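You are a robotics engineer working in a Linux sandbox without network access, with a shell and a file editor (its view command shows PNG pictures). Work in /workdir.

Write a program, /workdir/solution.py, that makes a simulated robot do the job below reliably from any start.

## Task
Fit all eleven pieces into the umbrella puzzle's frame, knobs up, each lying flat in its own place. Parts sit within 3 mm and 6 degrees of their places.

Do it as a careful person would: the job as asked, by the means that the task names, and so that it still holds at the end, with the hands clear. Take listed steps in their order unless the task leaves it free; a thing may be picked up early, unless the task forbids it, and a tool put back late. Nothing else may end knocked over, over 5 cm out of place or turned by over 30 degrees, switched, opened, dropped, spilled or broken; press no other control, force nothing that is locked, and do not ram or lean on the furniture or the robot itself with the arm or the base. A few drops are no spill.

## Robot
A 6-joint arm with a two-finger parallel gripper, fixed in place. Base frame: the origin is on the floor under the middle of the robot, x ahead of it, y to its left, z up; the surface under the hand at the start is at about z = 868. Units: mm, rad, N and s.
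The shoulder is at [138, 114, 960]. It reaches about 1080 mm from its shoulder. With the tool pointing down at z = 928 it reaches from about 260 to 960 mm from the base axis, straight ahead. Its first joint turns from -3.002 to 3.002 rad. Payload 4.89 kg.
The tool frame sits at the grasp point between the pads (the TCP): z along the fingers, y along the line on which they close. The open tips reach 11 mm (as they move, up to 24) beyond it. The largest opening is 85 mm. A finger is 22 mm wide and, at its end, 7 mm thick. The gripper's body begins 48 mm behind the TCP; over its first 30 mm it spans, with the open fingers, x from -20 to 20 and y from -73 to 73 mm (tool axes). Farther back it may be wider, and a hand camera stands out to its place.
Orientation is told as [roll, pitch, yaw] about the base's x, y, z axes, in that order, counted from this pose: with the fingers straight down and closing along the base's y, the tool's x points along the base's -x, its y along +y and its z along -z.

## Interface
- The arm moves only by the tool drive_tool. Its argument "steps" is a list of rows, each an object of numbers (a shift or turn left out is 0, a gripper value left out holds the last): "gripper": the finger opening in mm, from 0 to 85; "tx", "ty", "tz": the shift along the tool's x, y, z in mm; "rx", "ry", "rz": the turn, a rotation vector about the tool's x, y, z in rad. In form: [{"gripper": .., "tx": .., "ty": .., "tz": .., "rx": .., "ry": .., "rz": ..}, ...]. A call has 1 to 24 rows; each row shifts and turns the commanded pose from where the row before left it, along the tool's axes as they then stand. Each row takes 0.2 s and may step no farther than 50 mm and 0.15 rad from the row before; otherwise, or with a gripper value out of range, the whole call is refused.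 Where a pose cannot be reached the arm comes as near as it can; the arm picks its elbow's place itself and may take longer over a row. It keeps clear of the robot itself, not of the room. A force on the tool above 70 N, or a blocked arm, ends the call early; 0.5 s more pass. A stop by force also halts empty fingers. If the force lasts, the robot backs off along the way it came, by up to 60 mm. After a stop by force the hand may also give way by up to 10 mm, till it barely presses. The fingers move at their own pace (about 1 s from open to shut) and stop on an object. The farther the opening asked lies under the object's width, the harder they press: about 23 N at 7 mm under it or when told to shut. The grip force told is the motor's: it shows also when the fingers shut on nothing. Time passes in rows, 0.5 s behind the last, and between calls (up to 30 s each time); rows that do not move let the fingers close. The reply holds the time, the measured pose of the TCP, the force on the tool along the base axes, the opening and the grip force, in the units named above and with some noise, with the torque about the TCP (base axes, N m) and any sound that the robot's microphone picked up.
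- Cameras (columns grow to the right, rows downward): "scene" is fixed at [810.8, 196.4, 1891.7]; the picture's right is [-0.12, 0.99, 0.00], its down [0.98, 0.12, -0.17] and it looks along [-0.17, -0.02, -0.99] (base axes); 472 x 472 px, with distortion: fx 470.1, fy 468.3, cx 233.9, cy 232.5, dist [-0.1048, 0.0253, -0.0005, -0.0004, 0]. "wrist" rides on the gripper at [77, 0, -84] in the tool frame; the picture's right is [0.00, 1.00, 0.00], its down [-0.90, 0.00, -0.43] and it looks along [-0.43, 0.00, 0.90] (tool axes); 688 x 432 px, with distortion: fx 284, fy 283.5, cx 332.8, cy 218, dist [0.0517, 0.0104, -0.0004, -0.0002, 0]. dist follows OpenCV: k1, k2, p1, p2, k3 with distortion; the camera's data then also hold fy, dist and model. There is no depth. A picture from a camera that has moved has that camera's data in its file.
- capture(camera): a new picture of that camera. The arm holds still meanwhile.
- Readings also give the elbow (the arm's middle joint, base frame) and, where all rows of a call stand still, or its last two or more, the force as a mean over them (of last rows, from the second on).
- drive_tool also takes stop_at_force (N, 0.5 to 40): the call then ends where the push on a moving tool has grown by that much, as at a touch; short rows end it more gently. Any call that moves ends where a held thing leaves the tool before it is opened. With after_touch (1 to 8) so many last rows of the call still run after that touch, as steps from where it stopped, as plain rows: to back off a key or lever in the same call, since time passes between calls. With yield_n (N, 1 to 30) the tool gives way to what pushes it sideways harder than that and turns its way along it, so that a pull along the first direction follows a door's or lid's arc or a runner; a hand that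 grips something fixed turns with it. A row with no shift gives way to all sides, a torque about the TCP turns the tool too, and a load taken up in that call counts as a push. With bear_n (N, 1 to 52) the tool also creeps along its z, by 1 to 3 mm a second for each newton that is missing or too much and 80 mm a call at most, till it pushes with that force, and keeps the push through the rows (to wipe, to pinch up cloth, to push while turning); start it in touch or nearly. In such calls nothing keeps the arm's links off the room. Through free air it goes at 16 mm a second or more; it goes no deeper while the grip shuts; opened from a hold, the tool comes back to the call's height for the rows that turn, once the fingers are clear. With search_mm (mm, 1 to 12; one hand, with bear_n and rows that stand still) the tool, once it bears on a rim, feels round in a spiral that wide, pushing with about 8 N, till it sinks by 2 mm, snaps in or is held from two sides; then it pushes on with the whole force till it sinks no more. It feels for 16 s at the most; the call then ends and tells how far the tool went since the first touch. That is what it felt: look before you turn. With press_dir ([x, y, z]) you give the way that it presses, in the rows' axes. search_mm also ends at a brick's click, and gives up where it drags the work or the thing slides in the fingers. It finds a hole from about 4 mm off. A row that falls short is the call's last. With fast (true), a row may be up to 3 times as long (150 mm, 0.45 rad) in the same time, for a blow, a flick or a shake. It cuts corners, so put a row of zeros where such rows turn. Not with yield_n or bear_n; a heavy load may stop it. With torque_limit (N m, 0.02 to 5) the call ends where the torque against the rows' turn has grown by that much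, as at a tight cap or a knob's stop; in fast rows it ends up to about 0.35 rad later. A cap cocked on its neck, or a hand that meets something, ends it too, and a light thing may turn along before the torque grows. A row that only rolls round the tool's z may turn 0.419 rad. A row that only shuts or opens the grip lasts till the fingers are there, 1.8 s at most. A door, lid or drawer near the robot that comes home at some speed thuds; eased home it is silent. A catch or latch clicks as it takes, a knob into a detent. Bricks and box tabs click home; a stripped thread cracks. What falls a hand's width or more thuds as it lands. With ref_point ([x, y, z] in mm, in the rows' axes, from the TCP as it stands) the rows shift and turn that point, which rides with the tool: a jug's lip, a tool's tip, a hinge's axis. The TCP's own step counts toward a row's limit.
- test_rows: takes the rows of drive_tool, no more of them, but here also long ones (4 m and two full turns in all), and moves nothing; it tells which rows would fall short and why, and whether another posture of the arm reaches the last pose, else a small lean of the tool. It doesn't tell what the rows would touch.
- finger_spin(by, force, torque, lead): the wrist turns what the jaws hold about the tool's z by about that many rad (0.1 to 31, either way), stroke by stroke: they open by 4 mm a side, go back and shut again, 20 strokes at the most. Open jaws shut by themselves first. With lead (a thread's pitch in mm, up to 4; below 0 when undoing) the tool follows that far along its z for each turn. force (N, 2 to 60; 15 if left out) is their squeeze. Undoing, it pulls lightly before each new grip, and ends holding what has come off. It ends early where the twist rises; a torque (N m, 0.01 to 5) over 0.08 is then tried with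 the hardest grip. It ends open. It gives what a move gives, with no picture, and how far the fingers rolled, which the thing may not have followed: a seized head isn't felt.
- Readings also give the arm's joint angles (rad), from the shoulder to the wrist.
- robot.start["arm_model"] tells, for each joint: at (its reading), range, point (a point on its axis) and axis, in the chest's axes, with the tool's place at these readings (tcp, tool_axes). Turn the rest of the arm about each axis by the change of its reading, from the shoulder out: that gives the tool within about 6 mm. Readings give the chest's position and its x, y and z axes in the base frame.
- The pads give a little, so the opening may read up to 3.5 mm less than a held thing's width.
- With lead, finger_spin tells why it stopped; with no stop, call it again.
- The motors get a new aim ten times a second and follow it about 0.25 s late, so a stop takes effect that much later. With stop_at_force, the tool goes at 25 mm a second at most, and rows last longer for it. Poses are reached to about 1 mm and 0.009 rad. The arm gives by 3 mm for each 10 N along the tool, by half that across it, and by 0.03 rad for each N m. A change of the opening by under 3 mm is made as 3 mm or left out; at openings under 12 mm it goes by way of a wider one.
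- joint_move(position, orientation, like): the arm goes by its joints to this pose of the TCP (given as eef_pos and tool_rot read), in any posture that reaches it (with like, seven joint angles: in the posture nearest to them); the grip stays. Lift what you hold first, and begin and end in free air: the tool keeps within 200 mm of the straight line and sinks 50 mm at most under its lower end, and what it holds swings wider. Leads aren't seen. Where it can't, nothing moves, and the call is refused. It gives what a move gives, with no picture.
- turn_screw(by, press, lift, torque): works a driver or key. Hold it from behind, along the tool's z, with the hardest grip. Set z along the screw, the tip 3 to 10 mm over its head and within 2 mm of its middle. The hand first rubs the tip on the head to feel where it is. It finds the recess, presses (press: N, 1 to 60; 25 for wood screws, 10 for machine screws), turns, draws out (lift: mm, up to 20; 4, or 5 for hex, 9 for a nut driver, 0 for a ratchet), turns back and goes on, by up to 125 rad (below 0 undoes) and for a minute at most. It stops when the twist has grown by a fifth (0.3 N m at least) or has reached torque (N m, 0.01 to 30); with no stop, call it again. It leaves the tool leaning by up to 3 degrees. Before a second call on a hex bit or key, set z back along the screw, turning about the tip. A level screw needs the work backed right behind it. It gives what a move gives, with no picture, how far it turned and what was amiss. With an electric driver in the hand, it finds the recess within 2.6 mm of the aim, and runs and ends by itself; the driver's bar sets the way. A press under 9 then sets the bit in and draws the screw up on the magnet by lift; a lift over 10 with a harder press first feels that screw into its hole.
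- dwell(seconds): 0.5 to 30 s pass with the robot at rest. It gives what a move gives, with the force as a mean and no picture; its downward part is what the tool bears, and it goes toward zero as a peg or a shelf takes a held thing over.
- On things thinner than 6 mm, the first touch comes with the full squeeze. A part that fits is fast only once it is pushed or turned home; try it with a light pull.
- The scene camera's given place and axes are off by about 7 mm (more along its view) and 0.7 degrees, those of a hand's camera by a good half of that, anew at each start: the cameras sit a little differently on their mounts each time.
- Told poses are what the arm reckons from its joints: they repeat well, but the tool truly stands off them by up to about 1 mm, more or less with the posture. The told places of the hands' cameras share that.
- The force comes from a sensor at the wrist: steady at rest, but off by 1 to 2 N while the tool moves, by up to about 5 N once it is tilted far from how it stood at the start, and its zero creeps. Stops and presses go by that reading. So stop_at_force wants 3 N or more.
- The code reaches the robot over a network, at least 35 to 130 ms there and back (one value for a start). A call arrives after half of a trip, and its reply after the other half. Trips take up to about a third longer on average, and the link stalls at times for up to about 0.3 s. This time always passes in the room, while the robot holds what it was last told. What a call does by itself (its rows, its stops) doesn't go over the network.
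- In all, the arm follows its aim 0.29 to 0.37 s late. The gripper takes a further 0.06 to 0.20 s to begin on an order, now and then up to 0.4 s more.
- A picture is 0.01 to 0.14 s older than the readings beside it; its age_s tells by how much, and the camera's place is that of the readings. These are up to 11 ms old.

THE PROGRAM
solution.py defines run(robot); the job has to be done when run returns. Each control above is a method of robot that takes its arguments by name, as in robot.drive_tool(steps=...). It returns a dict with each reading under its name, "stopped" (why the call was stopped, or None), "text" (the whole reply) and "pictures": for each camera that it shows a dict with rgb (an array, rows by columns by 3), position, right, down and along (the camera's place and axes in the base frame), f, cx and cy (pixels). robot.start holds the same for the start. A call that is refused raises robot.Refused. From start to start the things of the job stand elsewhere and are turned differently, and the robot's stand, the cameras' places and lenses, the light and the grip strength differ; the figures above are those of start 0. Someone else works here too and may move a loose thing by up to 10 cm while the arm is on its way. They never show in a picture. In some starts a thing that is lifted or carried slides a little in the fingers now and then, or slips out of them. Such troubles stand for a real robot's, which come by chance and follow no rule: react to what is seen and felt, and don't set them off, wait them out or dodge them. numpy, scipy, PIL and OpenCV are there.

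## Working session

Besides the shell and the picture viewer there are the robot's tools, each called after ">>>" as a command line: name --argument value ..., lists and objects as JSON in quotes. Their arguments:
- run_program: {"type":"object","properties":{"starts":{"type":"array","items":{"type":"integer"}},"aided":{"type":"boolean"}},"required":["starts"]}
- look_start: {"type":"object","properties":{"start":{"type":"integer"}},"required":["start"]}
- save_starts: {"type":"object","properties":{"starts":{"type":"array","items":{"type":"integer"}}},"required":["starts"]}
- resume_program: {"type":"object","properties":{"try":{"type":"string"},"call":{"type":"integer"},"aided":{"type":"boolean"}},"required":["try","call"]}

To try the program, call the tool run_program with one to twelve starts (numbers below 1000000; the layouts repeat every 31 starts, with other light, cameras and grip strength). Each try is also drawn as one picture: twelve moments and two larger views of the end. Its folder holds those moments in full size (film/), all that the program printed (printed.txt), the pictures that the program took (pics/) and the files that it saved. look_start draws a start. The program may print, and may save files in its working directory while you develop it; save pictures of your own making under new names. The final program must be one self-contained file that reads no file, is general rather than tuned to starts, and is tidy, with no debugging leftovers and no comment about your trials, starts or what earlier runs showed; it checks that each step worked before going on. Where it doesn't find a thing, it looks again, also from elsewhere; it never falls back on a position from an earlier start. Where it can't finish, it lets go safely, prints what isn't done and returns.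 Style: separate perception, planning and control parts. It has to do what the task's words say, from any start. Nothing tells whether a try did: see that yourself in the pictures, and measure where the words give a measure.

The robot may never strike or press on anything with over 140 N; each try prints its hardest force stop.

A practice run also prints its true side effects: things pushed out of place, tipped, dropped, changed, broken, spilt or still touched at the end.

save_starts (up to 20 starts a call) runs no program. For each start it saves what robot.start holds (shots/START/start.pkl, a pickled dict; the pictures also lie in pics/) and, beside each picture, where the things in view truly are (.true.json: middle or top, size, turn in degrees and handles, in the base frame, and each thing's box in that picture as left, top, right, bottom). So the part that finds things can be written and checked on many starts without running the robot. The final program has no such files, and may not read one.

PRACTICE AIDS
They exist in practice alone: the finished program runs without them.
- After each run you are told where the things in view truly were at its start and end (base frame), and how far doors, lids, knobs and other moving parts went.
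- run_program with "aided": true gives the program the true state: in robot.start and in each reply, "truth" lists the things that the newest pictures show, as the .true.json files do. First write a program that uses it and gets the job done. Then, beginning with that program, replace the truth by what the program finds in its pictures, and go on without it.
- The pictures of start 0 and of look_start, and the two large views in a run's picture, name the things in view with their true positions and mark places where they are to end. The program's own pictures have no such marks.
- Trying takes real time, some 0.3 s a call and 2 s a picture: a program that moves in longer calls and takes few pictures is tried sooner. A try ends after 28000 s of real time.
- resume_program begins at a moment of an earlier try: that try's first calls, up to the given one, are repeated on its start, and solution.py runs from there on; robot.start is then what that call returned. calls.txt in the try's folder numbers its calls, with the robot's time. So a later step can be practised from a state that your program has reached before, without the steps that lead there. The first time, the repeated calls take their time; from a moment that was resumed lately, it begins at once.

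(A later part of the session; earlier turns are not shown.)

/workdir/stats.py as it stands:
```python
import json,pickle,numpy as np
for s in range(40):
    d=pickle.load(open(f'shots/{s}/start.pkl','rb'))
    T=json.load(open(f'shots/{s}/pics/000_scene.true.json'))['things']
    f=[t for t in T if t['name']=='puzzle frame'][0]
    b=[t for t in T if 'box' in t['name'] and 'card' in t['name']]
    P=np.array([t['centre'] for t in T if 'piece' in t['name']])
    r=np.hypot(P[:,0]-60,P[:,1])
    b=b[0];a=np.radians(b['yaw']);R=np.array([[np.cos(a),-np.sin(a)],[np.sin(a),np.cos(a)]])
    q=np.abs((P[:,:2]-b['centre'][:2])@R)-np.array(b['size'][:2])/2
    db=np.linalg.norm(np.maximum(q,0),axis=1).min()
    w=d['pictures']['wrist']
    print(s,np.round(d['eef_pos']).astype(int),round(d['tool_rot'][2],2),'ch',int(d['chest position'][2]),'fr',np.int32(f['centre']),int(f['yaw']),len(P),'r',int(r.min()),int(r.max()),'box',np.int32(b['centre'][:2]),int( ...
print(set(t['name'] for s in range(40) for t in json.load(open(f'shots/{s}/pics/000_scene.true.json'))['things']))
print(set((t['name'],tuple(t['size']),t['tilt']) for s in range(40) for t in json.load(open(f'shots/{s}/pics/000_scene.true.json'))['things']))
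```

```bash
cd /workdir; sed -i "s/    b=b\[0\];/    b=b or [t for t in json.load(open(f'shots\/{s}\/pics\/000_wrist.true.json'))['things'] if 'card' in t['name']] or [dict(yaw=0,centre=[0,0,0],size=[0,0,0])];b=b[0];/" stats.py; python3 stats.py
```

```text
0 [ 604 -213 1114] 0.0 ch 960 fr [786 213 875] -88 11 r 534 936 box [ 817 -322] -87 d 67 f 284.0 [-0.6  1.6  1.6 -0.6]
1 [ 592   84 1172] 0.01 ch 960 fr [869 159 875] -86 11 r 595 1011 box [0 0] 0 d 655 f 284.0 [-0.1  1.5  1.6 -0.1]
2 [ 404 -388 1117] -0.0 ch 960 fr [835  75 875] -90 11 r 593 953 box [0 0] 0 d 652 f 284.0 [-1.1  1.6  1.6 -1.1]
3 [ 527  154 1138] -0.0 ch 960 fr [820 100 875] 0 11 r 520 961 box [0 0] 0 d 579 f 284.0 [0.  1.6 1.6 0. ]
4 [ 580 -239 1128] 0.0 ch 960 fr [ 468 -594  875] -180 11 r 387 837 box [0 0] 0 d 401 f 284.0 [-0.7  1.6  1.6 -0.7]
5 [ 396 -218 1154] -0.0 ch 960 fr [748  30 875] -2 11 r 477 804 box [0 0] 0 d 537 f 284.0 [-0.9  1.5  1.6 -0.9]
6 [ 552  102 1115] -0.0 ch 959 fr [719  79 875] -90 11 r 451 876 box [0 0] 0 d 511 f 284.0 [-0.1  1.6  1.6 -0.1]
7 [ 459   76 1164] 0.0 ch 960 fr [885 175 875] -90 11 r 598 1040 box [0 0] 0 d 655 f 284.0 [-0.1  1.5  1.6 -0.1]
8 [ 529   32 1115] 0.0 ch 959 fr [785 125 875] -90 11 r 526 955 box [0 0] 0 d 586 f 284.0 [-0.2  1.6  1.6 -0.2]
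9 [ 573  134 1113] 0.0 ch 959 fr [777  88 875] 9 11 r 455 824 box [0 0] 0 d 514 f 284.0 [ 0.   1.6  1.6 -0. ]
10 [ 499  265 1181] 0.0 ch 959 fr [797  28 875] -88 11 r 513 975 box [0 0] 0 d 573 f 284.0 [0.3 1.5 1.6 0.3]
11 [ 572 -241 1132] 0.0 ch 959 fr [872  94 875] -85 11 r 592 1000 box [ 917 -472] -87 d 65 f 284.0 [-0.7  1.6  1.6 -0.7]
12 [ 560   36 1152] 0.0 ch 960 fr [781  10 875] -179 11 r 514 962 box [0 0] 0 d 572 f 284.0 [-0.2  1.6  1.6 -0.2]
13 [ 427  200 1172] 0.0 ch 960 fr [771 114 875] -95 11 r 555 928 box [0 0] 0 d 615 f 284.0 [0.2 1.5 1.6 0.2]
14 [ 320  306 1217] -0.0 ch 960 fr [907  44 875] -105 11 r 544 942 box [0 0] 0 d 603 f 284.0 [0.5 1.3 1.6 0.5]
15 [ 524  -69 1186] 0.0 ch 960 fr [856  93 875] 171 11 r 517 895 box [0 0] 0 d 577 f 284.0 [-0.4  1.5  1.6 -0.4]
16 [ 541   26 1151] 0.0 ch 960 fr [666  38 875] -43 11 r 278 820 box [0 0] 0 d 336 f 284.0 [-0.2  1.6  1.6 -0.2]
17 [ 550   14 1114] -0.0 ch 960 fr [874  53 875] 177 11 r 494 831 box [0 0] 0 d 553 f 284.0 [-0.2  1.6  1.6 -0.2]
18 [ 442  312 1134] 0.0 ch 959 fr [763 306 875] -6 11 r 428 908 box [0 0] 0 d 487 f 284.0 [0.4 1.6 1.6 0.4]
19 [ 470 -306 1173] 0.0 ch 960 fr [725 148 875] -87 11 r 484 882 box [ 767 -422] -87 d 58 f 284.0 [-0.9  1.5  1.6 -0.9]
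20 [ 437 -387 1160] 0.0 ch 960 fr [796  22 875] -92 11 r 518 939 box [ 817 -522] -87 d 87 f 284.0 [-1.1  1.5  1.6 -1.1]
21 [ 554   79 1109] -0.0 ch 959 fr [775  57 875] -92 11 r 514 984 box [0 0] 0 d 574 f 284.0 [-0.1  1.7  1.6 -0.1]
22 [ 504 -244 1193] 0.0 ch 960 fr [885 125 875] -90 11 r 653 1012 box [0 0] 0 d 712 f 284.0 [-0.8  1.4  1.6 -0.8]
23 [ 430  201 1191] 0.0 ch 959 fr [829 109 875] -87 11 r 556 936 box [0 0] 0 d 612 f 284.0 [0.2 1.4 1.6 0.2]
24 [ 486 -205 1117] 0.0 ch 959 fr [853  62 875] -179 11 r 456 929 box [ 767 -522] -87 d 68 f 284.0 [-0.7  1.6  1.6 -0.7]
25 [ 394  384 1123] 0.0 ch 960 fr [770  73 875] -89 11 r 564 962 box [0 0] 0 d 624 f 284.0 [0.6 1.6 1.6 0.6]
26 [ 509 -219 1214] 0.0 ch 959 fr [785  25 875] -90 11 r 537 908 box [0 0] 0 d 592 f 284.0 [-0.7  1.4  1.6 -0.7]
27 [ 602 -164 1138] 0.0 ch 960 fr [799 184 875] -10 11 r 481 850 box [ 767 -372] -87 d 70 f 284.0 [-0.5  1.6  1.6 -0.5]
28 [ 428  364 1204] 0.0 ch 959 fr [815  95 875] -93 11 r 599 995 box [0 0] 0 d 658 f 284.0 [0.5 1.4 1.6 0.5]
29 [ 447 -232 1120] -0.0 ch 960 fr [735  25 875] -90 11 r 503 921 box [0 0] 0 d 561 f 284.0 [-0.8  1.6  1.6 -0.8]
30 [ 534 -171 1221] 0.0 ch 960 fr [931 189 875] 172 11 r 602 985 box [0 0] 0 d 661 f 284.0 [-0.6  1.4  1.6 -0.6]
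31 [ 539   26 1105] 0.0 ch 960 fr [786 213 875] -88 11 r 534 936 box [0 0] 0 d 593 f 284.0 [-0.2  1.7  1.6 -0.2]
32 [ 423  283 1134] 0.0 ch 960 fr [869 159 875] -86 11 r 595 1011 box [0 0] 0 d 655 f 284.0 [0.4 1.6 1.6 0.4]
33 [ 407  266 1175] -0.0 ch 960 fr [835  75 875] -90 11 r 593 953 box [0 0] 0 d 652 f 284.0 [0.3 1.5 1.6 0.3]
34 [ 560  -28 1188] -0.0 ch 960 fr [820 100 875] 0 11 r 520 961 box [0 0] 0 d 579 f 284.0 [-0.3  1.5  1.6 -0.3]
35 [ 535 -237 1165] -0.0 ch 960 fr [ 468 -594  875] -180 11 r 387 837 box [0 0] 0 d 401 f 284.0 [-0.7  1.5  1.6 -0.7]
36 [ 469 -307 1185] 0.0 ch 959 fr [748  29 875] -2 11 r 477 804 box [ 717 -572] -87 d 65 f 284.0 [-0.9  1.5  1.6 -0.9]
37 [ 414  342 1180] 0.0 ch 959 fr [719  79 875] -90 11 r 451 876 box [0 0] 0 d 511 f 284.0 [0.5 1.5 1.6 0.5]
38 [ 538 -158 1121] -0.0 ch 960 fr [885 175 875] -90 11 r 598 1040 box [0 0] 0 d 655 f 284.0 [-0.6  1.6  1.6 -0.6]
39 [ 467 -310 1183] 0.0 ch 960 fr [785 125 875] -90 11 r 526 955 box [ 817 -422] -87 d 66 f 284.0 [-0.9  1.5  1.6 -0.9]
{'cloud piece', 'small raindrop piece', 'first bench drawer', 'medium raindrop piece', 'large raindrop piece', 'handle piece', 'open cardboard box', 'puzzle frame', 'canopy piece'}Traceback (most recent call last):
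  File "/workdir/stats.py", line 15, in <module>
    print(set((t['name'],tuple(t['size']),t['tilt']) for s in range(40) for t in json.load(open(f'shots/{s}/pics/000_scene.true.json'))['things']))
          ~~~^^^^^^^^^^^^^^^^^^^^^^^^^^^^^^^^^^^^^^^^^^^^^^^^^^^^^^^^^^^^^^^^^^^^^^^^^^^^^^^^^^^^^^^^^^^^^^^^^^^^^^^^^^^^^^^^^^^^^^^^^^^^^^^^^^^^^
  File "/workdir/stats.py", line 15, in <genexpr>
    print(set((t['name'],tuple(t['size']),t['tilt']) for s in range(40) for t in json.load(open(f'shots/{s}/pics/000_scene.true.json'))['things']))
                               ~^^^^^^^^
KeyError: 'size'
```

```bash
cd /workdir; python3 - <<'E'
import json,pickle,numpy as np
from collections import Counter
c=Counter((t['name'],tuple(t.get('size',())),t.get('tilt'),tuple(t.get('foot_top_z',()))) for s in range(40) for t in json.load(open(f'shots/{s}/pics/000_scene.true.json'))['things'])
for k in sorted(c): print(k,c[k])
print(Counter(t['name'] for s in range(40) for t in json.load(open(f'shots/{s}/pics/000_wrist.true.json'))['things']))
for s in range(0,40,4):
    d=pickle.load(open(f'shots/{s}/start.pkl','rb'))
    w=d['pictures']['wrist'];sc=d['pictures']['scene']
    print(s,np.round(w['position']-d['eef_pos'],1),w['along'],w['cx'],w['cy'],w['dist'][:2],'|',sc['position'],sc['f'],sc['rgb'].shape, d['arm_model']['point'][0])
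E
mkdir -p dev; cat > dev/base0.py <<'E'
import numpy as np, pickle, time
from scipy.spatial.transform import Rotation as Rot
R0=np.diag([-1.,1.,-1.])
def toolR(r): return Rot.from_euler('xyz',r['tool_rot']).as_matrix()@R0
def Rz(a): return Rot.from_euler('z',a).as_matrix()
def Ry(a): return Rot.from_euler('y',a).as_matrix()
class A:
    def __init__(s,robot):
        s.robot=robot; s.r=robot.start; s.log=[]
    @property
    def p(s): return np.array(s.r['eef_pos'],float)
    @property
    def R(s): return toolR(s.r)
    def go(s,p,R=None,g=None,step=45,**kw):
        R=s.R if R is None else R
        d=np.array(p,float)-s.p; w=Rot.from_matrix(s.R.T@R).as_rotvec()
        n=int(max(1,np.ceil(np.linalg.norm(d)/step),np.ceil(np.linalg.norm(w)/0.14)))
        rows=[];C=s.R
        for i in range(n):
            t=C.T@d/n
            row=dict(zip(['tx','ty','tz','rx','ry','rz'],map(float,list(t)+list(w/n))))
            if g is not None: row['gripper']=g
            rows.append(row); C=C@Rot.from_rotvec(w/n).as_matrix()
        s.r=s.robot.drive_tool(steps=rows,**kw)
        print('go',np.round(p,1),'err',np.round(s.p-p,2),np.round(Rot.from_matrix(s.R@R.T).as_rotvec(),4),s.r['stopped'],s.r['time_s'],s.r['ft_force'],s.r['grip_width'],list(s.r.get('pictures',{})))
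        return s.r
    def snap(s,tag,cam='wrist'):
        r=s.robot.capture(camera=cam)
        s.log.append((tag,r,s.r))
        return r
    def save(s):
        pickle.dump(s.log,open('log.pkl','wb'))
E
cat dev/base0.py - > solution.py <<'E'
def run(robot):
    a=A(robot)
    T=robot.start['truth']
    print(T)
    T=T['things'] if isinstance(T,dict) else T
    f=[t for t in T if t['name']=='puzzle frame'][0]
    c=np.array(f['centre'])
    a.go(a.p+[0,0,50])
    first=True
    for yaw in (0,1.4,2.6,1.4,0,-1.4,-2.6):
        R=Rz(yaw)@R0
        a.go([c[0],c[1],1000]+Rz(yaw)@[30,0,0],R)
        r=a.snap('frame')
        if first: print(r['text'],r.keys(),a.r['text']); first=False
    for dx in (-70,0,70):
        for dy in (-55,55):
            a.go([c[0]+dx+55,c[1]+dy,925],R0)
            a.snap('frameclose')
    for t in T:
        if 'piece' in t['name']:
            p=np.array(t['centre'])
            if p[1]<-120: z=1010
            else: z=925
            a.go([a.p[0],a.p[1],1010])
            a.go([p[0]+70,p[1],1010],R0)
            a.go([p[0]+70,p[1],z],R0)
            a.snap(t['name'])
    a.go([a.p[0],a.p[1],1010])
    for g in (40,20,10,0):
        a.go(a.p,g=g); a.snap('grip%d'%g)
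    a.snap('scene','scene')
    a.save()
E
```

```text
('canopy piece', (31.0, 57.0, 25.0), 0, (868.0, 893.0)) 40
('canopy piece', (37.0, 63.0, 25.0), 0, (868.0, 893.0)) 80
('canopy piece', (60.0, 69.0, 25.0), 0, (868.0, 893.0)) 80
('cloud piece', (49.0, 47.0, 25.0), 0, (868.0, 893.0)) 40
('cloud piece', (58.0, 52.0, 25.0), 0, (868.0, 893.0)) 40
('first bench drawer', (), None, ()) 4
('handle piece', (50.0, 88.0, 25.0), 0, (868.0, 893.0)) 40
('large raindrop piece', (33.0, 54.0, 25.0), 0, (868.0, 893.0)) 40
('medium raindrop piece', (39.0, 27.0, 25.0), 0, (868.0, 893.0)) 40
('open cardboard box', (408.0, 317.0, 240.0), 0, (868.0, 1108.0)) 8
('puzzle frame', (240.0, 190.0, 15.0), 0, (868.0, 883.0)) 40
('small raindrop piece', (21.0, 32.0, 25.0), 0, (868.0, 893.0)) 40
Counter({'canopy piece': 200, 'cloud piece': 80, 'puzzle frame': 40, 'handle piece': 40, 'large raindrop piece': 40, 'medium raindrop piece': 40, 'small raindrop piece': 40, 'open cardboard box': 8, 'first bench drawer': 4})
0 [-77.3  -0.2  83.7] [ 0.4303 -0.0021 -0.9027] 332.8 218.0 [0.0517 0.0104] | [ 810.8  196.4 1891.7] 470.1 (472, 472, 3) [60.0, 0.0, 0.0]
4 [-77.7  -0.3  83.9] [ 4.316e-01  2.000e-04 -9.021e-01] 332.8 218.0 [0.0517 0.0104] | [ 415.1 -328.2 1900.1] 435.8 (472, 472, 3) [60.0, 0.0, 0.0]
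8 [-76.5   0.6  84.2] [ 4.324e-01  8.000e-04 -9.016e-01] 332.8 218.0 [0.0517 0.0104] | [ 744.   191.5 1854.6] 402.9 (472, 472, 3) [60.0, 0.0, 0.0]
12 [-77.4   0.   84.1] [ 4.308e-01 -8.000e-04 -9.024e-01] 332.8 218.0 [0.0517 0.0104] | [ 842.4 -132.5 1861.5] 464.6 (472, 472, 3) [60.0, 0.0, 0.0]
16 [-76.3   0.2  84.2] [ 0.4298  0.0011 -0.9029] 332.8 218.0 [0.0517 0.0104] | [ 757.7 -174.5 1840. ] 428.4 (472, 472, 3) [60.0, 0.0, 0.0]
20 [-76.5  -0.2  84. ] [ 4.311e-01  2.000e-04 -9.023e-01] 332.8 218.0 [0.0517 0.0104] | [ 897.1  126.2 1903.3] 383.9 (472, 472, 3) [60.0, 0.0, 0.0]
24 [-76.4  -0.1  84.2] [ 4.280e-01  6.000e-04 -9.038e-01] 332.8 218.0 [0.0517 0.0104] | [ 822.5  138.5 1902.2] 438.4 (472, 472, 3) [60.0, 0.0, 0.0]
28 [-77.6  -0.3  84.1] [ 4.311e-01  4.000e-04 -9.023e-01] 332.8 218.0 [0.0517 0.0104] | [ 871.9  138.6 1928.8] 352.7 (472, 472, 3) [60.0, 0.0, 0.0]
32 [-77.5  -0.1  83.8] [ 4.293e-01  4.000e-04 -9.031e-01] 332.8 218.0 [0.0517 0.0104] | [ 680.9    9.7 1952.8] 419.1 (472, 472, 3) [60.0, 0.0, 0.0]
36 [-76.    0.   83.7] [ 0.4301 -0.001  -0.9028] 332.8 218.0 [0.0517 0.0104] | [ 706.2   99.9 1850. ] 403.5 (472, 472, 3) [60.0, 0.0, 0.0]
```

>>> run_program --starts '[5]' --aided true

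```text
start 5: the program ran to its end; ended at 89 s after 81 calls; force stops 0; side effects: none; picture: runs/003_start5/film.png
truly, at the start (base frame, mm): puzzle frame middle [748.0, 30.0, 875.0], turned -2.0 degrees; canopy piece middle [660.0, -186.0, 880.0], turned 161.0 degrees; canopy piece middle [539.0, 79.0, 880.0], turned 152.0 degrees; canopy piece middle [640.0, 196.0, 880.0], turned -176.0 degrees; canopy piece middle [515.0, 221.0, 880.0], turned -152.0 degrees; canopy piece middle [833.0, 206.0, 880.0], turned -108.0 degrees; handle piece middle [837.0, -207.0, 880.0], turned 60.0 degrees; cloud piece middle [537.0, -30.0, 880.0], turned -36.0 degrees; cloud piece middle [541.0, -132.0, 880.0], turned 61.0 degrees; large raindrop piece middle [630.0, -307.0, 880.0], turned 123.0 degrees; medium raindrop piece middle [746.0, 204.0, 880.0], turned -4.0 degrees; small raindrop piece middle [744.0, -227.0, 880.0], turned -105.0 degrees
truly, at the end (base frame, mm): puzzle frame middle [748.0, 30.0, 875.0], turned -2.0 degrees; canopy piece middle [660.0, -186.0, 880.0], turned 161.0 degrees; canopy piece middle [539.0, 79.0, 880.0], turned 152.0 degrees; canopy piece middle [640.0, 196.0, 880.0], turned -176.0 degrees; canopy piece middle [515.0, 221.0, 880.0], turned -152.0 degrees; canopy piece middle [833.0, 206.0, 880.0], turned -108.0 degrees; handle piece middle [837.0, -207.0, 880.0], turned 60.0 degrees; cloud piece middle [537.0, -30.0, 880.0], turned -36.0 degrees; cloud piece middle [541.0, -132.0, 880.0], turned 61.0 degrees; medium raindrop piece middle [746.0, 204.0, 880.0], turned -4.0 degrees; small raindrop piece middle [744.0, -227.0, 880.0], turned -105.0 degrees; open cardboard box middle [719.0, -578.0, 988.0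], turned -87.0 degrees
truly, parts that move: first bench drawer slides from 0 (shut) to 360 (open) mm: 0 at the start, 0 to 0 on the way, 0 at the end
 0.   ] None 51.0 [-0.3, 0.0, 0.1] 85.2 []
go [ 903.  206. 1010.] err [ 0.2  0.2 -0.2] [0.    0.005 0.   ] None 53.3 [-0.8, 0.0, 0.2] 85.2 []
go [903. 206. 925.] err [ 1.  -0.2 -0.8] [ 0.002 -0.002  0.   ] None 54.4 [0.6, 0.0, 0.2] 85.2 []
go [ 904.   205.8 1010. ] err [0.5 0.3 0.1] [ 0.    -0.003 -0.   ] None 55.8 [-0.2, 0.1, -0.2] 85.2 []
go [ 907. -207. 1010.] err [-0.6  1.4  1.4] [-0.002 -0.     0.002] None 59.4 [-0.2, 0.3, 0.3] 85.2 []
go [ 907. -207. 1010.] err [-1.  -1.  -0.8] [-0.     0.002  0.002] None 61.1 [0.2, 0.1, -0.4] 85.2 []
go [ 906. -208. 1010.] err [-0.1  0.   0.2] [0. 0. 0.] None 62.2 [0.5, 0.5, -0.3] 85.2 []
go [ 607.  -30. 1010.] err [0.7 1.2 0.1] [-0.002 -0.002 -0.   ] None 64.7 [0.3, -0.3, 0.3] 85.2 []
go [607. -30. 925.] err [ 0.4  0.4 -0.3] [0.    0.002 0.   ] None 65.9 [0.5, -0.1, 0.6] 85.2 []
go [ 607.4  -29.6 1010. ] err [-0.4  0.   0.3] [ 0.    -0.002  0.   ] None 67.1 [0.2, -0.1, -0.4] 85.2 []
go [ 611. -132. 1010.] err [-0.5 -0.9 -0.3] [ 0.004  0.003 -0.007] None 68.4 [0.0, -0.2, 0.5] 85.2 []
go [ 611. -132. 1010.] err [ 0.5  0.4 -0.4] [0.002 0.003 0.002] None 69.3 [0.5, 0.1, -0.6] 85.2 []
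go [ 611.5 -131.6 1010. ] err [-0.2 -0.2  0.5] [0. 0. 0.] None 70.3 [0.1, -0.1, -0.2] 85.2 []
go [ 700. -307. 1010.] err [0.6 0.2 0.6] [-0.004 -0.     0.002] None 72.0 [-0.1, 1.7, 1.1] 85.2 []
go [ 700. -307. 1010.] err [-0.2  0.4 -0.2] [-0.005 -0.     0.002] None 72.9 [0.1, 0.1, -0.5] 85.2 []
go [ 699.8 -306.6 1010. ] err [-0.6  0.  -0.4] [ 0.    -0.002  0.   ] None 73.8 [0.2, 0.2, -0.1] 85.2 []
go [ 816.  204. 1010.] err [ 1.8 -1.   2.9] [ 0.006 -0.002  0.002] None 77.1 [0.3, 0.0, 0.1] 85.2 []
go [816. 204. 925.] err [-0.3  0.   0.6] [ 0.001  0.004 -0.009] None 78.2 [0.1, 0.1, 0.1] 85.2 []
go [ 815.7  204.  1010. ] err [-0.1 -0.1  0.4] [-0.    -0.002  0.   ] None 79.4 [0.2, -0.4, 0.0] 85.2 []
go [ 814. -227. 1010.] err [ 2.4 -0.4  1.3] [-0.002 -0.002  0.002] None 82.1 [0.1, 0.1, -0.7] 85.2 []
go [ 814. -227. 1010.] err [-0.3  0.  -0.5] [-0.003 -0.002  0.002] None 83.0 [0.2, 0.4, 0.1] 85.2 []
go [ 813.7 -227.  1010. ] err [ 0.1  0.  -0.3] [0. 0. 0.] None 84.0 [0.4, -0.1, 0.3] 85.2 []
go [ 813.8 -227.  1009.7] err [-0.5  0.8 -0.1] [ 0.005  0.004 -0.   ] None 85.5 [0.6, 0.4, 0.3] 40.4 []
go [ 813.3 -226.2 1009.6] err [0. 0. 0.] [0. 0. 0.] None 86.9 [0.7, 0.2, 0.3] 20.4 []
go [ 813.3 -226.2 1009.6] err [0. 0. 0.] [0. 0. 0.] None 88.1 [0.7, 0.1, 0.0] 10.4 []
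go [ 813.3 -226.2 1009.6] err [0. 0. 0.] [0. 0. 0.] None 89.2 [0.4, 0.6, 0.0] 0.0 []
```

```bash
cd /workdir; ls runs/003_start5 runs/003_start5/pics | head -20; head -c 9000 runs/003_start5/printed.txt | tail -c 6800 | head -50; python3 - <<'E'
import pickle,cv2,numpy as np
L=pickle.load(open('runs/003_start5/log.pkl','rb'))
print([(i,l[0]) for i,l in enumerate(L)])
g=lambda i:L[i][1]['pictures']['wrist']['rgb'][...,::-1]
cv2.imwrite('/tmp/a.png',np.vstack([np.hstack([g(0),g(9)]),np.hstack([g(15),g(27)])]))
E
```

```text
runs/003_start5:
calls.txt
film
film.png
log.pkl
pics
printed.txt
solution.py

runs/003_start5/pics:
000_scene.json
000_scene.png
000_wrist.json
000_wrist.png
003_wrist.json
003_wrist.png
006_wrist.json
006_wrist.png
008_wrist.json
008_wrist.png
880.0], 'size': [37.0, 63.0, 25.0], 'yaw': -152.0, 'tilt': 0, 'foot_top_z': [868.0, 893.0]}, {'name': 'canopy piece', 'centre': [833.0, 206.0, 880.0], 'size': [60.0, 69.0, 25.0], 'yaw': -108.0, 'tilt': 0, 'foot_top_z': [868.0, 893.0]}, {'name': 'handle piece', 'centre': [837.0, -207.0, 880.0], 'size': [50.0, 88.0, 25.0], 'yaw': 60.0, 'tilt': 0, 'foot_top_z': [868.0, 893.0]}, {'name': 'cloud piece', 'centre': [537.0, -30.0, 880.0], 'size': [58.0, 52.0, 25.0], 'yaw': -36.0, 'tilt': 0, 'foot_top_z': [868.0, 893.0]}, {'name': 'cloud piece', 'centre': [541.0, -132.0, 880.0], 'size': [49.0, 47.0, 25.0], 'yaw': 61.0, 'tilt': 0, 'foot_top_z': [868.0, 893.0]}, {'name': 'large raindrop piece', 'centre': [630.0, -307.0, 880.0], 'size': [33.0, 54.0, 25.0], 'yaw': 123.0, 'tilt': 0, 'foot_top_z': [868.0, 893.0]}, {'name': 'medium raindrop piece', 'centre': [746.0, 204.0, 880.0], 'size': [39.0, 27.0, 25.0], 'yaw': -4.0, 'tilt': 0, 'foot_top_z': [868.0, 893.0]}, {'name': 'small raindrop piece', 'centre': [744.0, -227.0, 880.0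], 'size': [21.0, 32.0, 25.0], 'yaw': -105.0, 'tilt': 0, 'foot_top_z': [868.0, 893.0]}]
go [ 395.6 -217.8 1204.1] err [-0.1  0.1 -0.2] [-0.    -0.002  0.   ] None 1.1 [0.1, 0.4, -0.7] 85.2 []
go [ 778.   30. 1000.] err [-1.   1.  -0.1] [-0.002  0.002 -0.001] None 4.2 [-0.1, -0.1, 0.4] 85.2 []
taken dict_keys(['stopped', 'text', 'taken', 'truth', 'pictures']) time_s: 4.2
eef_pos: [777.0, 31.0, 999.9]
tool_rot: [-0.002, 0.002, -0.001]
ft_force: [-0.1, -0.1, 0.4]
moment: [0.0, -0.05, 0.02]
grip_width: 85.2
finger_force: 0.0
joint angles: [-0.145, 0.55, 0.0, 1.229, 1.775, 1.573, -0.145]
elbow: [280.9, -25.0, 1322.9]
joints allow a turn about the tool's z of: [3.142, -2.793]
chest position: [0.1, 0.1, 960.1]
chest axes: [[1.0, 0.0001, 0.0], [-0.0001, 1.0, 0.0], [0.0, 0.0, 1.0]]
go [ 753.1   59.6 1000. ] err [ 0.6  -0.36 -0.7 ] [0.    0.    0.003] None 7.2 [-0.2, -0.4, 0.0] 85.2 []
go [ 722.3   45.5 1000. ] err [-0.69 -0.37  0.3 ] [ 0.0034 -0.0021 -0.003 ] None 9.8 [0.7, 0.4, -0.1] 85.2 []
go [ 753.1   59.6 1000. ] err [0.3  0.24 1.1 ] [-0.0003 -0.002   0.    ] None 12.6 [-0.2, 0.7, 0.1] 85.2 []
go [ 778.   30. 1000.] err [ 0.5 -0.3 -0.6] [0.001 0.002 0.003] None 15.6 [0.0, 0.3, -0.2] 85.2 []
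go [7.531e+02 4.000e-01 1.000e+03] err [-0.3   0.46  0.6 ] [-0.0008  0.0049 -0.001 ] None 18.6 [0.4, 0.6, -0.2] 85.2 []
go [ 722.3   14.5 1000. ] err [-0.09  0.17 -0.2 ] [-0.0024 -0.0038 -0.004 ] None 21.2 [0.5, -0.2, 0.0] 85.2 []
go [733. -25. 925.] err [ 0.2 -0.8  0.5] [0.004 0.    0.002] None 25.8 [-0.1, 0.1, 0.1] 85.2 []
go [733.  85. 925.] err [-0.5  0.5  0. ] [-0.007 -0.003 -0.   ] None 27.2 [0.2, -0.2, -0.3] 85.2 []
go [803. -25. 925.] err [ 0.2 -0.4 -0.8] [0.003 0.    0.   ] None 28.9 [0.3, 0.1, -0.4] 85.2 []
go [803.  85. 925.] err [-0.4  0.6  0.4] [-0.002 -0.002 -0.   ] None 30.4 [0.2, 0.0, 0.0] 85.2 []
go [873. -25. 925.] err [ 0.3 -0.7 -0.6] [0.005 0.002 0.002] None 31.9 [0.0, 0.2, -0.9] 85.2 []
go [873.  85. 925.] err [-0.2  0.7 -0.5] [-0.002 -0.     0.002] None 33.4 [0.2, 0.1, -0.2] 85.2 []
go [ 872.8   85.7 1010. ] err [ 0.7 -0.3 -0.1] [-0.     0.    -0.002] None 34.6 [0.2, 0.1, -1.0] 85.2 []
go [ 730. -186. 1010.] err [-0.6 -0.3  0.9] [0. 0. 0.] None 36.8 [0.4, 0.5, 0.3] 85.2 []
go [ 730. -186. 1010.] err [ 0.4  0.3 -0.2] [-0.002  0.002  0.   ] None 37.6 [0.5, 0.8, 0.1] 85.2 []
go [ 730.4 -185.7 1010. ] err [ 0.   0.  -0.2] [0. 0. 0.] None 38.7 [0.4, 0.5, 0.1] 85.2 []
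go [ 609.   79. 1010.] err [0.6 0.  0.5] [-0.004  0.     0.   ] None 40.9 [0.3, -0.6, -0.1] 85.2 []
go [609.  79. 925.] err [ 0.   0.8 -0.5] [ 0.003 -0.002  0.   ] None 42.0 [0.2, 0.5, -0.3] 85.2 []
go [ 609.    79.8 1010. ] err [-0.6 -0.3  0.2] [ 0.    -0.003 -0.   ] None 43.2 [0.4, 0.4, -0.1] 85.2 []
go [ 710.  196. 1010.] err [ 0.8  0.  -0.1] [0.    0.002 0.   ] None 44.9 [-0.2, -0.1, 0.0] 85.2 []
go [710. 196. 925.] err [-0.4  0.2  0.1] [0.002 0.    0.   ] None 46.0 [0.6, 0.0, -0.3] 85.2 []
go [ 709.6  196.2 1010. ] err [ 0.4 -0.9 -0.4] [-0.    -0.002  0.   ] None 47.2 [0.3, -0.1, -0.6] 85.2 []
go [ 585.  221. 1010.] err [-0.6  0.8  0.2] [ 0.    -0.003  0.   ] None 48.5 [0.3, 0.9, -0.6] 85.2 []
go [585. 221. 925.] err [ 0.1 -0.3  0.5] [0.    0.009 0.   ] None 49.6 [0.1, -0.4, 0.2] 85.2 []
go [ 585.1  220.7 1010. ] err [-1.  -0.1  0.1] [ 0.    -0.004  0.   ] None 51.0 [-0.3, 0.0, 0.1] 85.2 []
go [ 903.  206. 1010.] err [ 0.2  0.2 -0.2] [0.    0.005 0.   ] None 53.3 [-0.8, 0.0, 0.2] 85.2 []
go [903. 206. 925.] err [ 1.  -0.2 -0.8] [ 0.002 -0.002  0.   ] None 54.4 [0.6, 0.0, 0.2] 85.2 []
go [ 904.   205.8 1010. ] err [0.5 0.3 0.1] [ 0.    -0.003 -0.   ] None 55.8 [-0.2, 0.1, -0.2] 85.2 []
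go [ 907. -207. 1010.] err [-0.6  1.4  1.4] [-0.002 -0.     0.002] None 59.4 [-0.2, 0.3, 0.3] 85.2 []
go [ 907. -207. 1010.] err [-1.  -1.  -0.8] [-0.     0.002  0.002] None 61.1 [0.2, 0.1, -0.4] 85.2 []
go [ 906. -208. 1010.] err [-0.1  0.   0.2] [0. 0. 0.] None 62.2 [0.5, 0.5, -0.3] 85.2 []
go [ 607.  -30. 1010.] err [0.7 1.2 0.1] [-0.002 -0.002 -0.   ] None 64.7 [0.3, -0.3, 0.3] 85.2 []
go [607. -30. 925.] err [ 0.4  0.4 -0.3] [0.    0.002 0.   ] None 65.9 [0.5, -0.1, 0.6] 85.2 []
go [ 607.4  -29.6 1010. ] err [-0.4  0.   0.3] [ 0.    -0.002  0.   ] None 67.1 [0.2, -0.1, -0.4] 85.2 []
go [ 611. -132. 1010.] err [-0.5 -0.9 -0.3] [ 0.004  0.003 -0.007] None 68.4 [0.0, -0.2, 0.5] 85.2 []
[(0, 'frame'), (1, 'frame'), (2, 'frame'), (3, 'frame'), (4, 'frame'), (5, 'frame'), (6, 'frame'), (7, 'frameclose'), (8, 'frameclose'), (9, 'frameclose'), (10, 'frameclose'), (11, 'frameclose'), (12, 'frameclose'), (13, 'canopy piece'), (14, 'canopy piece'), (15, 'canopy piece'), (16, 'canopy piece'), (17, 'canopy piece'), (18, 'handle piece'), (19, 'cloud piece'), (20, 'cloud piece'), (21, 'large raindrop piece'), (22, 'medium raindrop piece'), (23, 'small raindrop piece'), (24, 'grip40'), (25, 'grip20'), (26, 'grip10'), (27, 'grip0'), (28, 'scene')]
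```

View /tmp/a.png

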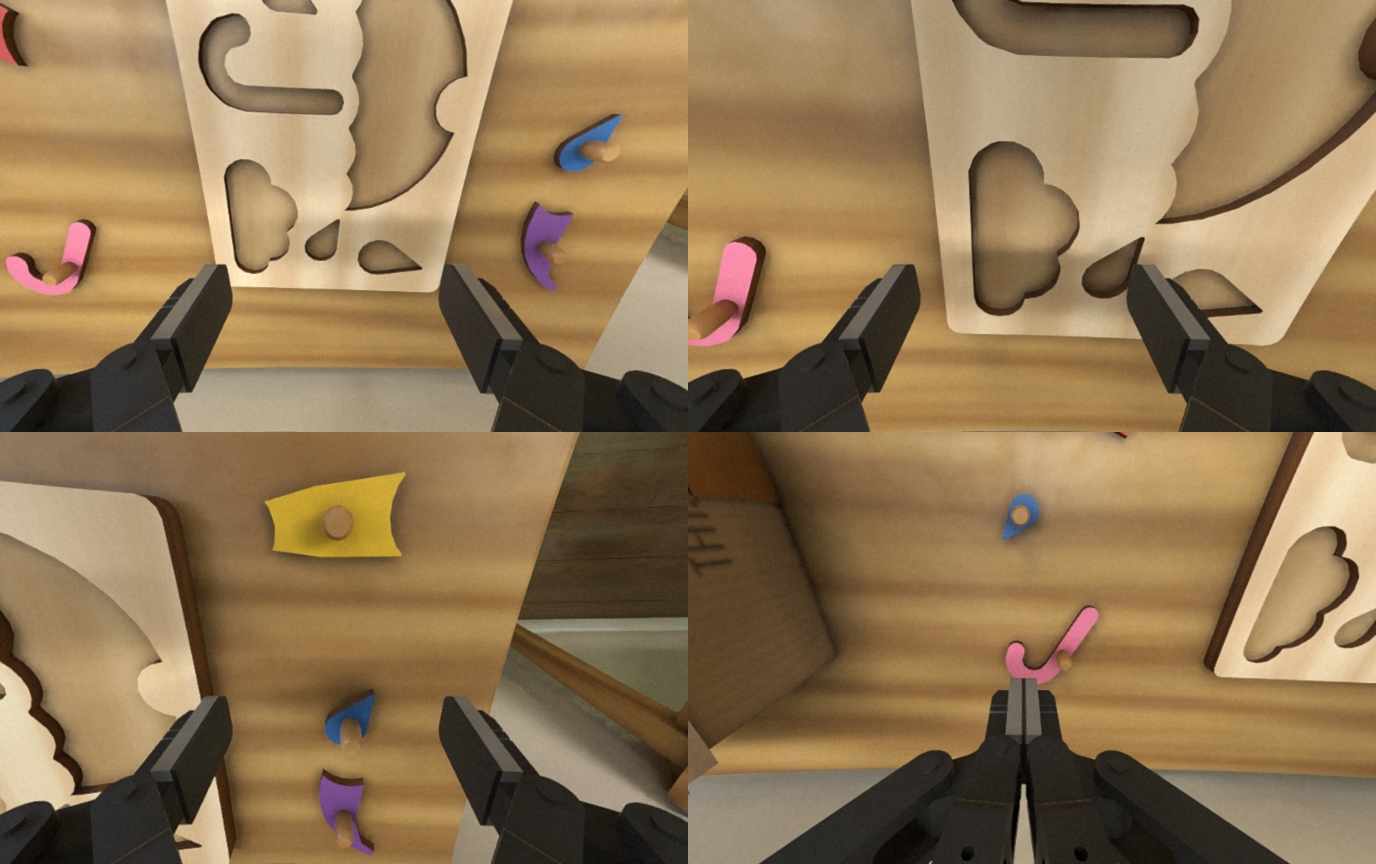

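```bash
cd /workdir; sed -i "s/^        print('go'.*$/        if s.r['stopped'] or np.abs(s.p-p).max()>4: print('go',np.round(p,1),'err',np.round(s.p-p,2),s.r['stopped'])/" dev/base0.py
cat dev/base0.py - > solution.py <<'E'
def run(robot):
    a=A(robot)
    T=robot.start['truth']
    f=[t for t in T if t['name']=='puzzle frame'][0]
    c=np.array(f['centre'])
    a.go(a.p+[0,0,50])
    a.go([600,100,a.p[2]])
    for yaw in (0,1.4,2.6,1.4,0,-1.4,-2.6,-1.4):
        R=Rz(yaw)@R0
        a.go([c[0],c[1],1000]+Rz(yaw)@[50,0,0],R)
        r=a.snap('frame')
    for yaw in (-1.5,0,1.5):
      for dx in (-60,0,60):
        for dy in (-55,55):
            p=np.array([c[0]+dx,c[1]+dy,920])+Rz(yaw)@[55,0,0]
            if np.hypot(p[0]-60,p[1])>885: continue
            a.go(p,Rz(yaw)@R0)
            a.snap('frameclose')
    k=-1
    for t in T:
        if 'piece' in t['name']:
            k+=1
            p=np.array(t['centre'])
            if p[1]<c[1]-90: continue
            for yaw,off in ((-1.5,60),(0,77),(0,20),(1.5,40)):
                q=np.array([p[0],p[1],915])+Rz(yaw)@[off,0,0]
                if np.hypot(q[0]-60,q[1])>885: continue
                a.go(q,Rz(yaw)@R0)
                a.snap('p%d'%k)
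    a.save()
E
python3 - <<'E'
import json,numpy as np
for s in range(31):
    T=json.load(open(f'/workdir/shots/{s}/pics/000_scene.true.json'))['things']
    c=T[0]['centre']
    P=[t for t in T if 'piece' in t['name']]
    print(s,[k for k,t in enumerate(P) if t['centre'][1]>=c[1]-90 and np.hypot(t['centre'][0]-60,t['centre'][1])<830],end='; ')
E
```

```text
0 [2, 3, 4, 6, 9]; 1 [3, 6, 9]; 2 [1, 3, 4, 6, 8]; 3 [2, 3, 4, 6, 9]; 4 [0, 1, 2, 3, 4, 6, 7, 8, 9]; 5 [1, 2, 3, 4, 6, 9]; 6 [3, 4, 6, 9]; 7 [2, 4, 6, 8]; 8 [1, 2, 3, 6, 9]; 9 [1, 2, 4, 6, 9]; 10 [2, 3, 4, 6, 7, 9]; 11 [1, 3, 6]; 12 [3, 4, 6, 8]; 13 [1, 2, 3, 6]; 14 [2, 3, 4, 6, 9]; 15 [2, 3, 4, 6, 8, 9]; 16 [1, 3, 4, 5, 6, 9]; 17 [1, 2, 3, 4, 9]; 18 [3, 4, 6, 8, 9]; 19 [2, 3, 4, 6]; 20 [2, 3, 4, 6, 9]; 21 [2, 3, 4, 6, 9]; 22 [2, 3, 6, 9]; 23 [3, 4, 6]; 24 [0, 1, 2, 3, 4, 6]; 25 [2, 3, 6, 8, 9]; 26 [2, 3, 4, 6, 9]; 27 [3, 4, 6, 9]; 28 [3, 4, 7]; 29 [1, 2, 3, 6]; 30 [3, 4, 6, 7]; 
```

```bash
cd /workdir; sed -i "s/c\[1\]-90/c[1]-185/" solution.py
python3 - <<'E'
import json,numpy as np
for s in range(31):
    T=json.load(open(f'/workdir/shots/{s}/pics/000_scene.true.json'))['things']
    c=T[0]['centre']
    P=[t for t in T if 'piece' in t['name']]
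    print(s,[k for k,t in enumerate(P) if t['centre'][1]>=c[1]-185 and np.hypot(t['centre'][0]-60,t['centre'][1])<830 and k in (0,5,7,8,10)],end='; ')
E
```

```text
0 []; 1 [7, 10]; 2 [8]; 3 [0]; 4 [0, 7, 8]; 5 [7]; 6 [10]; 7 [8]; 8 [0, 7]; 9 [7]; 10 [7]; 11 []; 12 [0, 8, 10]; 13 [8]; 14 [8]; 15 [8, 10]; 16 [5, 7]; 17 [0]; 18 [5, 8]; 19 [7]; 20 []; 21 [8]; 22 [8]; 23 [8, 10]; 24 [0]; 25 [8]; 26 [8]; 27 [5, 8]; 28 [7, 10]; 29 [7]; 30 [7]; 
```

>>> run_program --starts '[5,12,27]' --aided true

```text
start 5: the program ran to its end; ended at 149 s after 110 calls; force stops 0; side effects: none; picture: runs/004_start5/film.png
truly, at the start (base frame, mm): puzzle frame middle [748.0, 30.0, 875.0], turned -2.0 degrees; canopy piece middle [660.0, -186.0, 880.0], turned 161.0 degrees; canopy piece middle [539.0, 79.0, 880.0], turned 152.0 degrees; canopy piece middle [640.0, 196.0, 880.0], turned -176.0 degrees; canopy piece middle [515.0, 221.0, 880.0], turned -152.0 degrees; canopy piece middle [833.0, 206.0, 880.0], turned -108.0 degrees; handle piece middle [837.0, -207.0, 880.0], turned 60.0 degrees; cloud piece middle [537.0, -30.0, 880.0], turned -36.0 degrees; cloud piece middle [541.0, -132.0, 880.0], turned 61.0 degrees; large raindrop piece middle [630.0, -307.0, 880.0], turned 123.0 degrees; medium raindrop piece middle [746.0, 204.0, 880.0], turned -4.0 degrees; small raindrop piece middle [744.0, -227.0, 880.0], turned -105.0 degrees
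truly, at the end (base frame, mm): puzzle frame middle [748.0, 30.0, 875.0], turned -2.0 degrees; canopy piece middle [660.0, -186.0, 880.0], turned 161.0 degrees; canopy piece middle [640.0, 196.0, 880.0], turned -176.0 degrees; canopy piece middle [515.0, 221.0, 880.0], turned -152.0 degrees; canopy piece middle [833.0, 206.0, 880.0], turned -108.0 degrees; handle piece middle [837.0, -207.0, 880.0], turned 60.0 degrees; cloud piece middle [537.0, -30.0, 880.0], turned -36.0 degrees; cloud piece middle [541.0, -132.0, 880.0], turned 61.0 degrees; large raindrop piece middle [630.0, -307.0, 880.0], turned 123.0 degrees; medium raindrop piece middle [746.0, 204.0, 880.0], turned -4.0 degrees; small raindrop piece middle [744.0, -227.0, 880.0], turned -105.0 degrees
truly, parts that move: first bench drawer slides from 0 (shut) to 360 (open) mm: 0 at the start, 0 to 0 on the way, 0 at the end

start 12: the program ran to its end; ended at 140 s after 108 calls; force stops 0; side effects: none; picture: runs/004_start12/film.png
truly, at the start (base frame, mm): puzzle frame middle [781.0, 10.0, 875.0], turned -179.0 degrees; canopy piece middle [736.0, -162.0, 880.0], turned 73.0 degrees; canopy piece middle [1020.0, 71.0, 880.0], turned 112.0 degrees; canopy piece middle [689.0, -266.0, 880.0], turned -175.0 degrees; canopy piece middle [665.0, 175.0, 880.0], turned -98.0 degrees; canopy piece middle [585.0, 99.0, 880.0], turned -101.0 degrees; handle piece middle [846.0, -191.0, 880.0], turned 179.0 degrees; cloud piece middle [793.0, 216.0, 880.0], turned -13.0 degrees; cloud piece middle [606.0, -192.0, 880.0], turned 133.0 degrees; large raindrop piece middle [620.0, -65.0, 880.0], turned 17.0 degrees; medium raindrop piece middle [897.0, 179.0, 880.0], turned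 157.0 degrees; small raindrop piece middle [559.0, -125.0, 880.0], turned 135.0 degrees
truly, at the end (base frame, mm): puzzle frame middle [781.0, 10.0, 875.0], turned -179.0 degrees; canopy piece middle [736.0, -162.0, 880.0], turned 73.0 degrees; canopy piece middle [1020.0, 71.0, 880.0], turned 112.0 degrees; canopy piece middle [689.0, -266.0, 880.0], turned -175.0 degrees; canopy piece middle [665.0, 175.0, 880.0], turned -98.0 degrees; canopy piece middle [585.0, 99.0, 880.0], turned -101.0 degrees; handle piece middle [846.0, -191.0, 880.0], turned 179.0 degrees; cloud piece middle [793.0, 216.0, 880.0], turned -13.0 degrees; cloud piece middle [606.0, -192.0, 880.0], turned 133.0 degrees; large raindrop piece middle [620.0, -65.0, 880.0], turned 17.0 degrees; medium raindrop piece middle [897.0, 179.0, 880.0], turned 157.0 degrees; small raindrop piece middle [559.0, -125.0, 880.0], turned 135.0 degrees
truly, parts that move: first bench drawer slides from 0 (shut) to 360 (open) mm: 0 at the start, 0 to 0 on the way, 0 at the end

start 27: the program ran to its end; ended at 159 s after 114 calls; force stops 0; side effects: none; picture: runs/004_start27/film.png
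truly, at the start (base frame, mm): puzzle frame middle [799.0, 184.0, 875.0], turned -10.0 degrees; canopy piece middle [531.0, -98.0, 880.0], turned 105.0 degrees; canopy piece middle [813.0, 396.0, 880.0], turned 60.0 degrees; canopy piece middle [621.0, 31.0, 880.0], turned 10.0 degrees; canopy piece middle [575.0, 434.0, 880.0], turned -59.0 degrees; canopy piece middle [708.0, 404.0, 880.0], turned 93.0 degrees; handle piece middle [742.0, 10.0, 880.0], turned -76.0 degrees; cloud piece middle [602.0, 203.0, 880.0], turned -120.0 degrees; cloud piece middle [885.0, -8.0, 880.0], turned 19.0 degrees; large raindrop piece middle [548.0, 31.0, 880.0], turned 156.0 degrees; medium raindrop piece middle [510.0, 315.0, 880.0], turned -112.0 degrees; small raindrop piece middle [810.0, -95.0, 880.0], turned -65.0 degrees; open cardboard box middle [767.0, -372.0, 988.0], turned -87.0 degrees
truly, at the end (base frame, mm): puzzle frame middle [799.0, 184.0, 875.0], turned -10.0 degrees; canopy piece middle [531.0, -98.0, 880.0], turned 105.0 degrees; canopy piece middle [813.0, 396.0, 880.0], turned 60.0 degrees; canopy piece middle [621.0, 31.0, 880.0], turned 10.0 degrees; canopy piece middle [575.0, 434.0, 880.0], turned -59.0 degrees; canopy piece middle [708.0, 404.0, 880.0], turned 93.0 degrees; handle piece middle [742.0, 10.0, 880.0], turned -76.0 degrees; cloud piece middle [602.0, 203.0, 880.0], turned -120.0 degrees; cloud piece middle [885.0, -8.0, 880.0], turned 19.0 degrees; large raindrop piece middle [548.0, 31.0, 880.0], turned 156.0 degrees; medium raindrop piece middle [510.0, 315.0, 880.0], turned -112.0 degrees; small raindrop piece middle [810.0, -95.0, 880.0], turned -65.0 degrees; first bench drawer middle [656.0, 162.0, 695.0], slid to 0.0 (shut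 0.0, open 360.0)
truly, parts that move: first bench drawer slides from 0 (shut) to 360 (open) mm: 0 at the start, 0 to 0 on the way, 0 at the end; second bench drawer slides from 0 (shut) to 360 (open) mm: 0 at the start, 0 to 0 on the way, 0 at the end
```

```bash
cd /workdir; cat > dev/mlib.py <<'E'
import pickle,cv2,numpy as np,json
from scipy.spatial.transform import Rotation as Rot
from scipy import ndimage as ndi
class Cam:
    def __init__(s,pic):
        s.rgb=pic['rgb']; s.p0=np.array(pic['position'],float)
        M=np.array([pic['right'],pic['down'],pic['along']],float).T
        u,_,v=np.linalg.svd(M); s.R0=u@v
        s.k0=np.array([pic['f'],pic.get('fy',pic['f']),pic['cx'],pic['cy'],*pic['dist'][:4]])
        s.set(np.zeros(6))
    def set(s,c,dk=0,dp=0):
        s.p=s.p0+s.R0@c[:3]+dp; s.R=s.R0@Rot.from_rotvec(c[3:6]).as_matrix(); s.k=s.k0+dk; return s
    def proj(s,P):
        q=(P-s.p)@s.R; z=np.maximum(q[...,2],1e-3); x=q[...,0]/z;y=q[...,1]/z
        f,fy,cx,cy,k1,k2,p1,p2=s.k; r=x*x+y*y; d=1+k1*r+k2*r*r
        return np.stack([f*(x*d+2*p1*x*y+p2*(r+2*x*x))+cx,fy*(y*d+p1*(r+2*y*y)+2*p2*x*y)+cy],-1)
def place(xy,pose,z):
    c,s=np.cos(pose[2]),np.sin(pose[2])
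    return np.stack([pose[0]+c*xy[...,0]-s*xy[...,1],pose[1]+s*xy[...,0]+c*xy[...,1],np.zeros(xy.shape[:-1])+z],-1)
FM=np.ones((432,688),np.uint8)
cv2.fillPoly(FM,[np.array([[0,350],[100,330],[190,245],[250,245],[250,320],[215,410],[470,410],[420,320],[420,245],[480,245],[570,330],[688,350],[688,432],[0,432]])],0)
def rect(cam,pose,z,hx,hy,res):
    X,Y=np.meshgrid(np.arange(-hx,hx+1e-6,res),np.arange(hy,-hy-1e-6,-res))
    uv=cam.proj(place(np.stack([X,Y],-1),pose,z)).astype(np.float32)
    return cv2.remap(cam.rgb,uv[...,0],uv[...,1],cv2.INTER_CUBIC),cv2.remap(FM,uv[...,0],uv[...,1],cv2.INTER_NEAREST)>0
def load(run):
    L=pickle.load(open(f'/workdir/runs/{run}/log.pkl','rb'))
    s=int(run.split('start')[1])
    T=json.load(open(f'/workdir/shots/{s%31}/pics/000_scene.true.json'))['things']
    tr={'frame':T[0]}
    for k,t in enumerate([t for t in T if 'piece' in t['name']]): tr['p%d'%k]=t
    tr={k:np.array([t['centre'][0],t['centre'][1],np.radians(t['yaw'])]) for k,t in tr.items()}
    return [(l[0],Cam(l[1]['pictures']['wrist'])) for l in L if 'wrist' in l[1]['pictures']],tr
E
cat > dev/m1.py <<'E'
from mlib import *
from scipy.optimize import least_squares
out={}
for run in ('004_start5','004_start12','004_start27'):
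    V,tr=load(run)
    F=[c for t,c in V if t.startswith('frame')]
    x=np.zeros(6)
    for sg in (3,1.5,0.8):
        def res(x):
            A=[];M=[]
            for c in F:
                im,m=rect(c.set(x*[1,1,1,.01,.01,.01]),tr['frame'],883,130,105,1.0)
                g=np.log(im[...,2].astype(np.float32)+20); mf=m.astype(np.float32)
                G=lambda a,s:cv2.GaussianBlur(a,(0,0),s)
                A.append(G(g*mf,sg)/(G(mf,sg)+1e-6)-G(g*mf,sg*3)/(G(mf,sg*3)+1e-6)); M.append(m)
            A=np.array(A)
            if res.M is None: res.M=np.array([ndi.binary_erosion(m,iterations=10) for m in M])
            M=res.M
            mu=(A*M).sum(0)/np.maximum(M.sum(0),1)
            return (A-mu)[M][::3]
        res.M=None
        for it in range(4):
            r=res(x); J=np.stack([(res(x+0.2*e)-res(x-0.2*e))/0.4 for e in np.eye(6)],1)
            x=x-np.linalg.lstsq(J,r,rcond=None)[0]*1.3
        print(run,sg,x.round(2),r.std())
    out[run]=x*[1,1,1,.01,.01,.01]
pickle.dump(out,open('cal0.pkl','wb'))
V,tr=load('004_start12')
A=[]
for t,c in V:
    if t=='frameclose':
        im,m=rect(c.set(out['004_start12']),tr['frame'],883,130,105,0.25); A.append(np.where(ndi.binary_erosion(m,iterations=8)[...,None],im,np.nan))
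im=np.nan_to_num(np.nanpercentile(np.array(A)[...,::-1],25,axis=0)).astype(np.uint8)
cv2.imwrite('/tmp/a.png',im); cv2.imwrite('mosaic.png',im)
E
cd dev; time python3 m1.py 2>&1 | grep -v Warn
```

```text
  return fnb._ureduce(a,
004_start5 3 [ 0.02  1.69  2.87 -0.63 -0.64  0.21] 0.04846750384073038
004_start5 1.5 [-0.27  2.14  2.28 -0.56 -0.5   0.15] 0.04549327281199263
004_start5 0.8 [-0.21  2.35  2.46 -0.45 -0.53  0.18] 0.041103577658955
004_start12 3 [-0.31 -0.08 -1.88  0.11 -0.15  1.  ] 0.04844428951281541
004_start12 1.5 [-0.42  0.47 -2.88  0.22 -0.11  1.02] 0.049733060250399884
004_start12 0.8 [-0.26  0.62 -2.84  0.27 -0.2   1.05] 0.050934947470705455
004_start27 3 [-1.69 -3.01 -1.86 -0.82  0.51 -0.99] 0.04524688753112876
004_start27 1.5 [-1.8  -2.5  -2.53 -0.7   0.52 -0.96] 0.043886906739274235
004_start27 0.8 [-1.76 -2.25 -2.33 -0.57  0.51 -0.94] 0.040379756104289274
real	2m50.666s
user	2m52.748s
sys	0m1.703s
```

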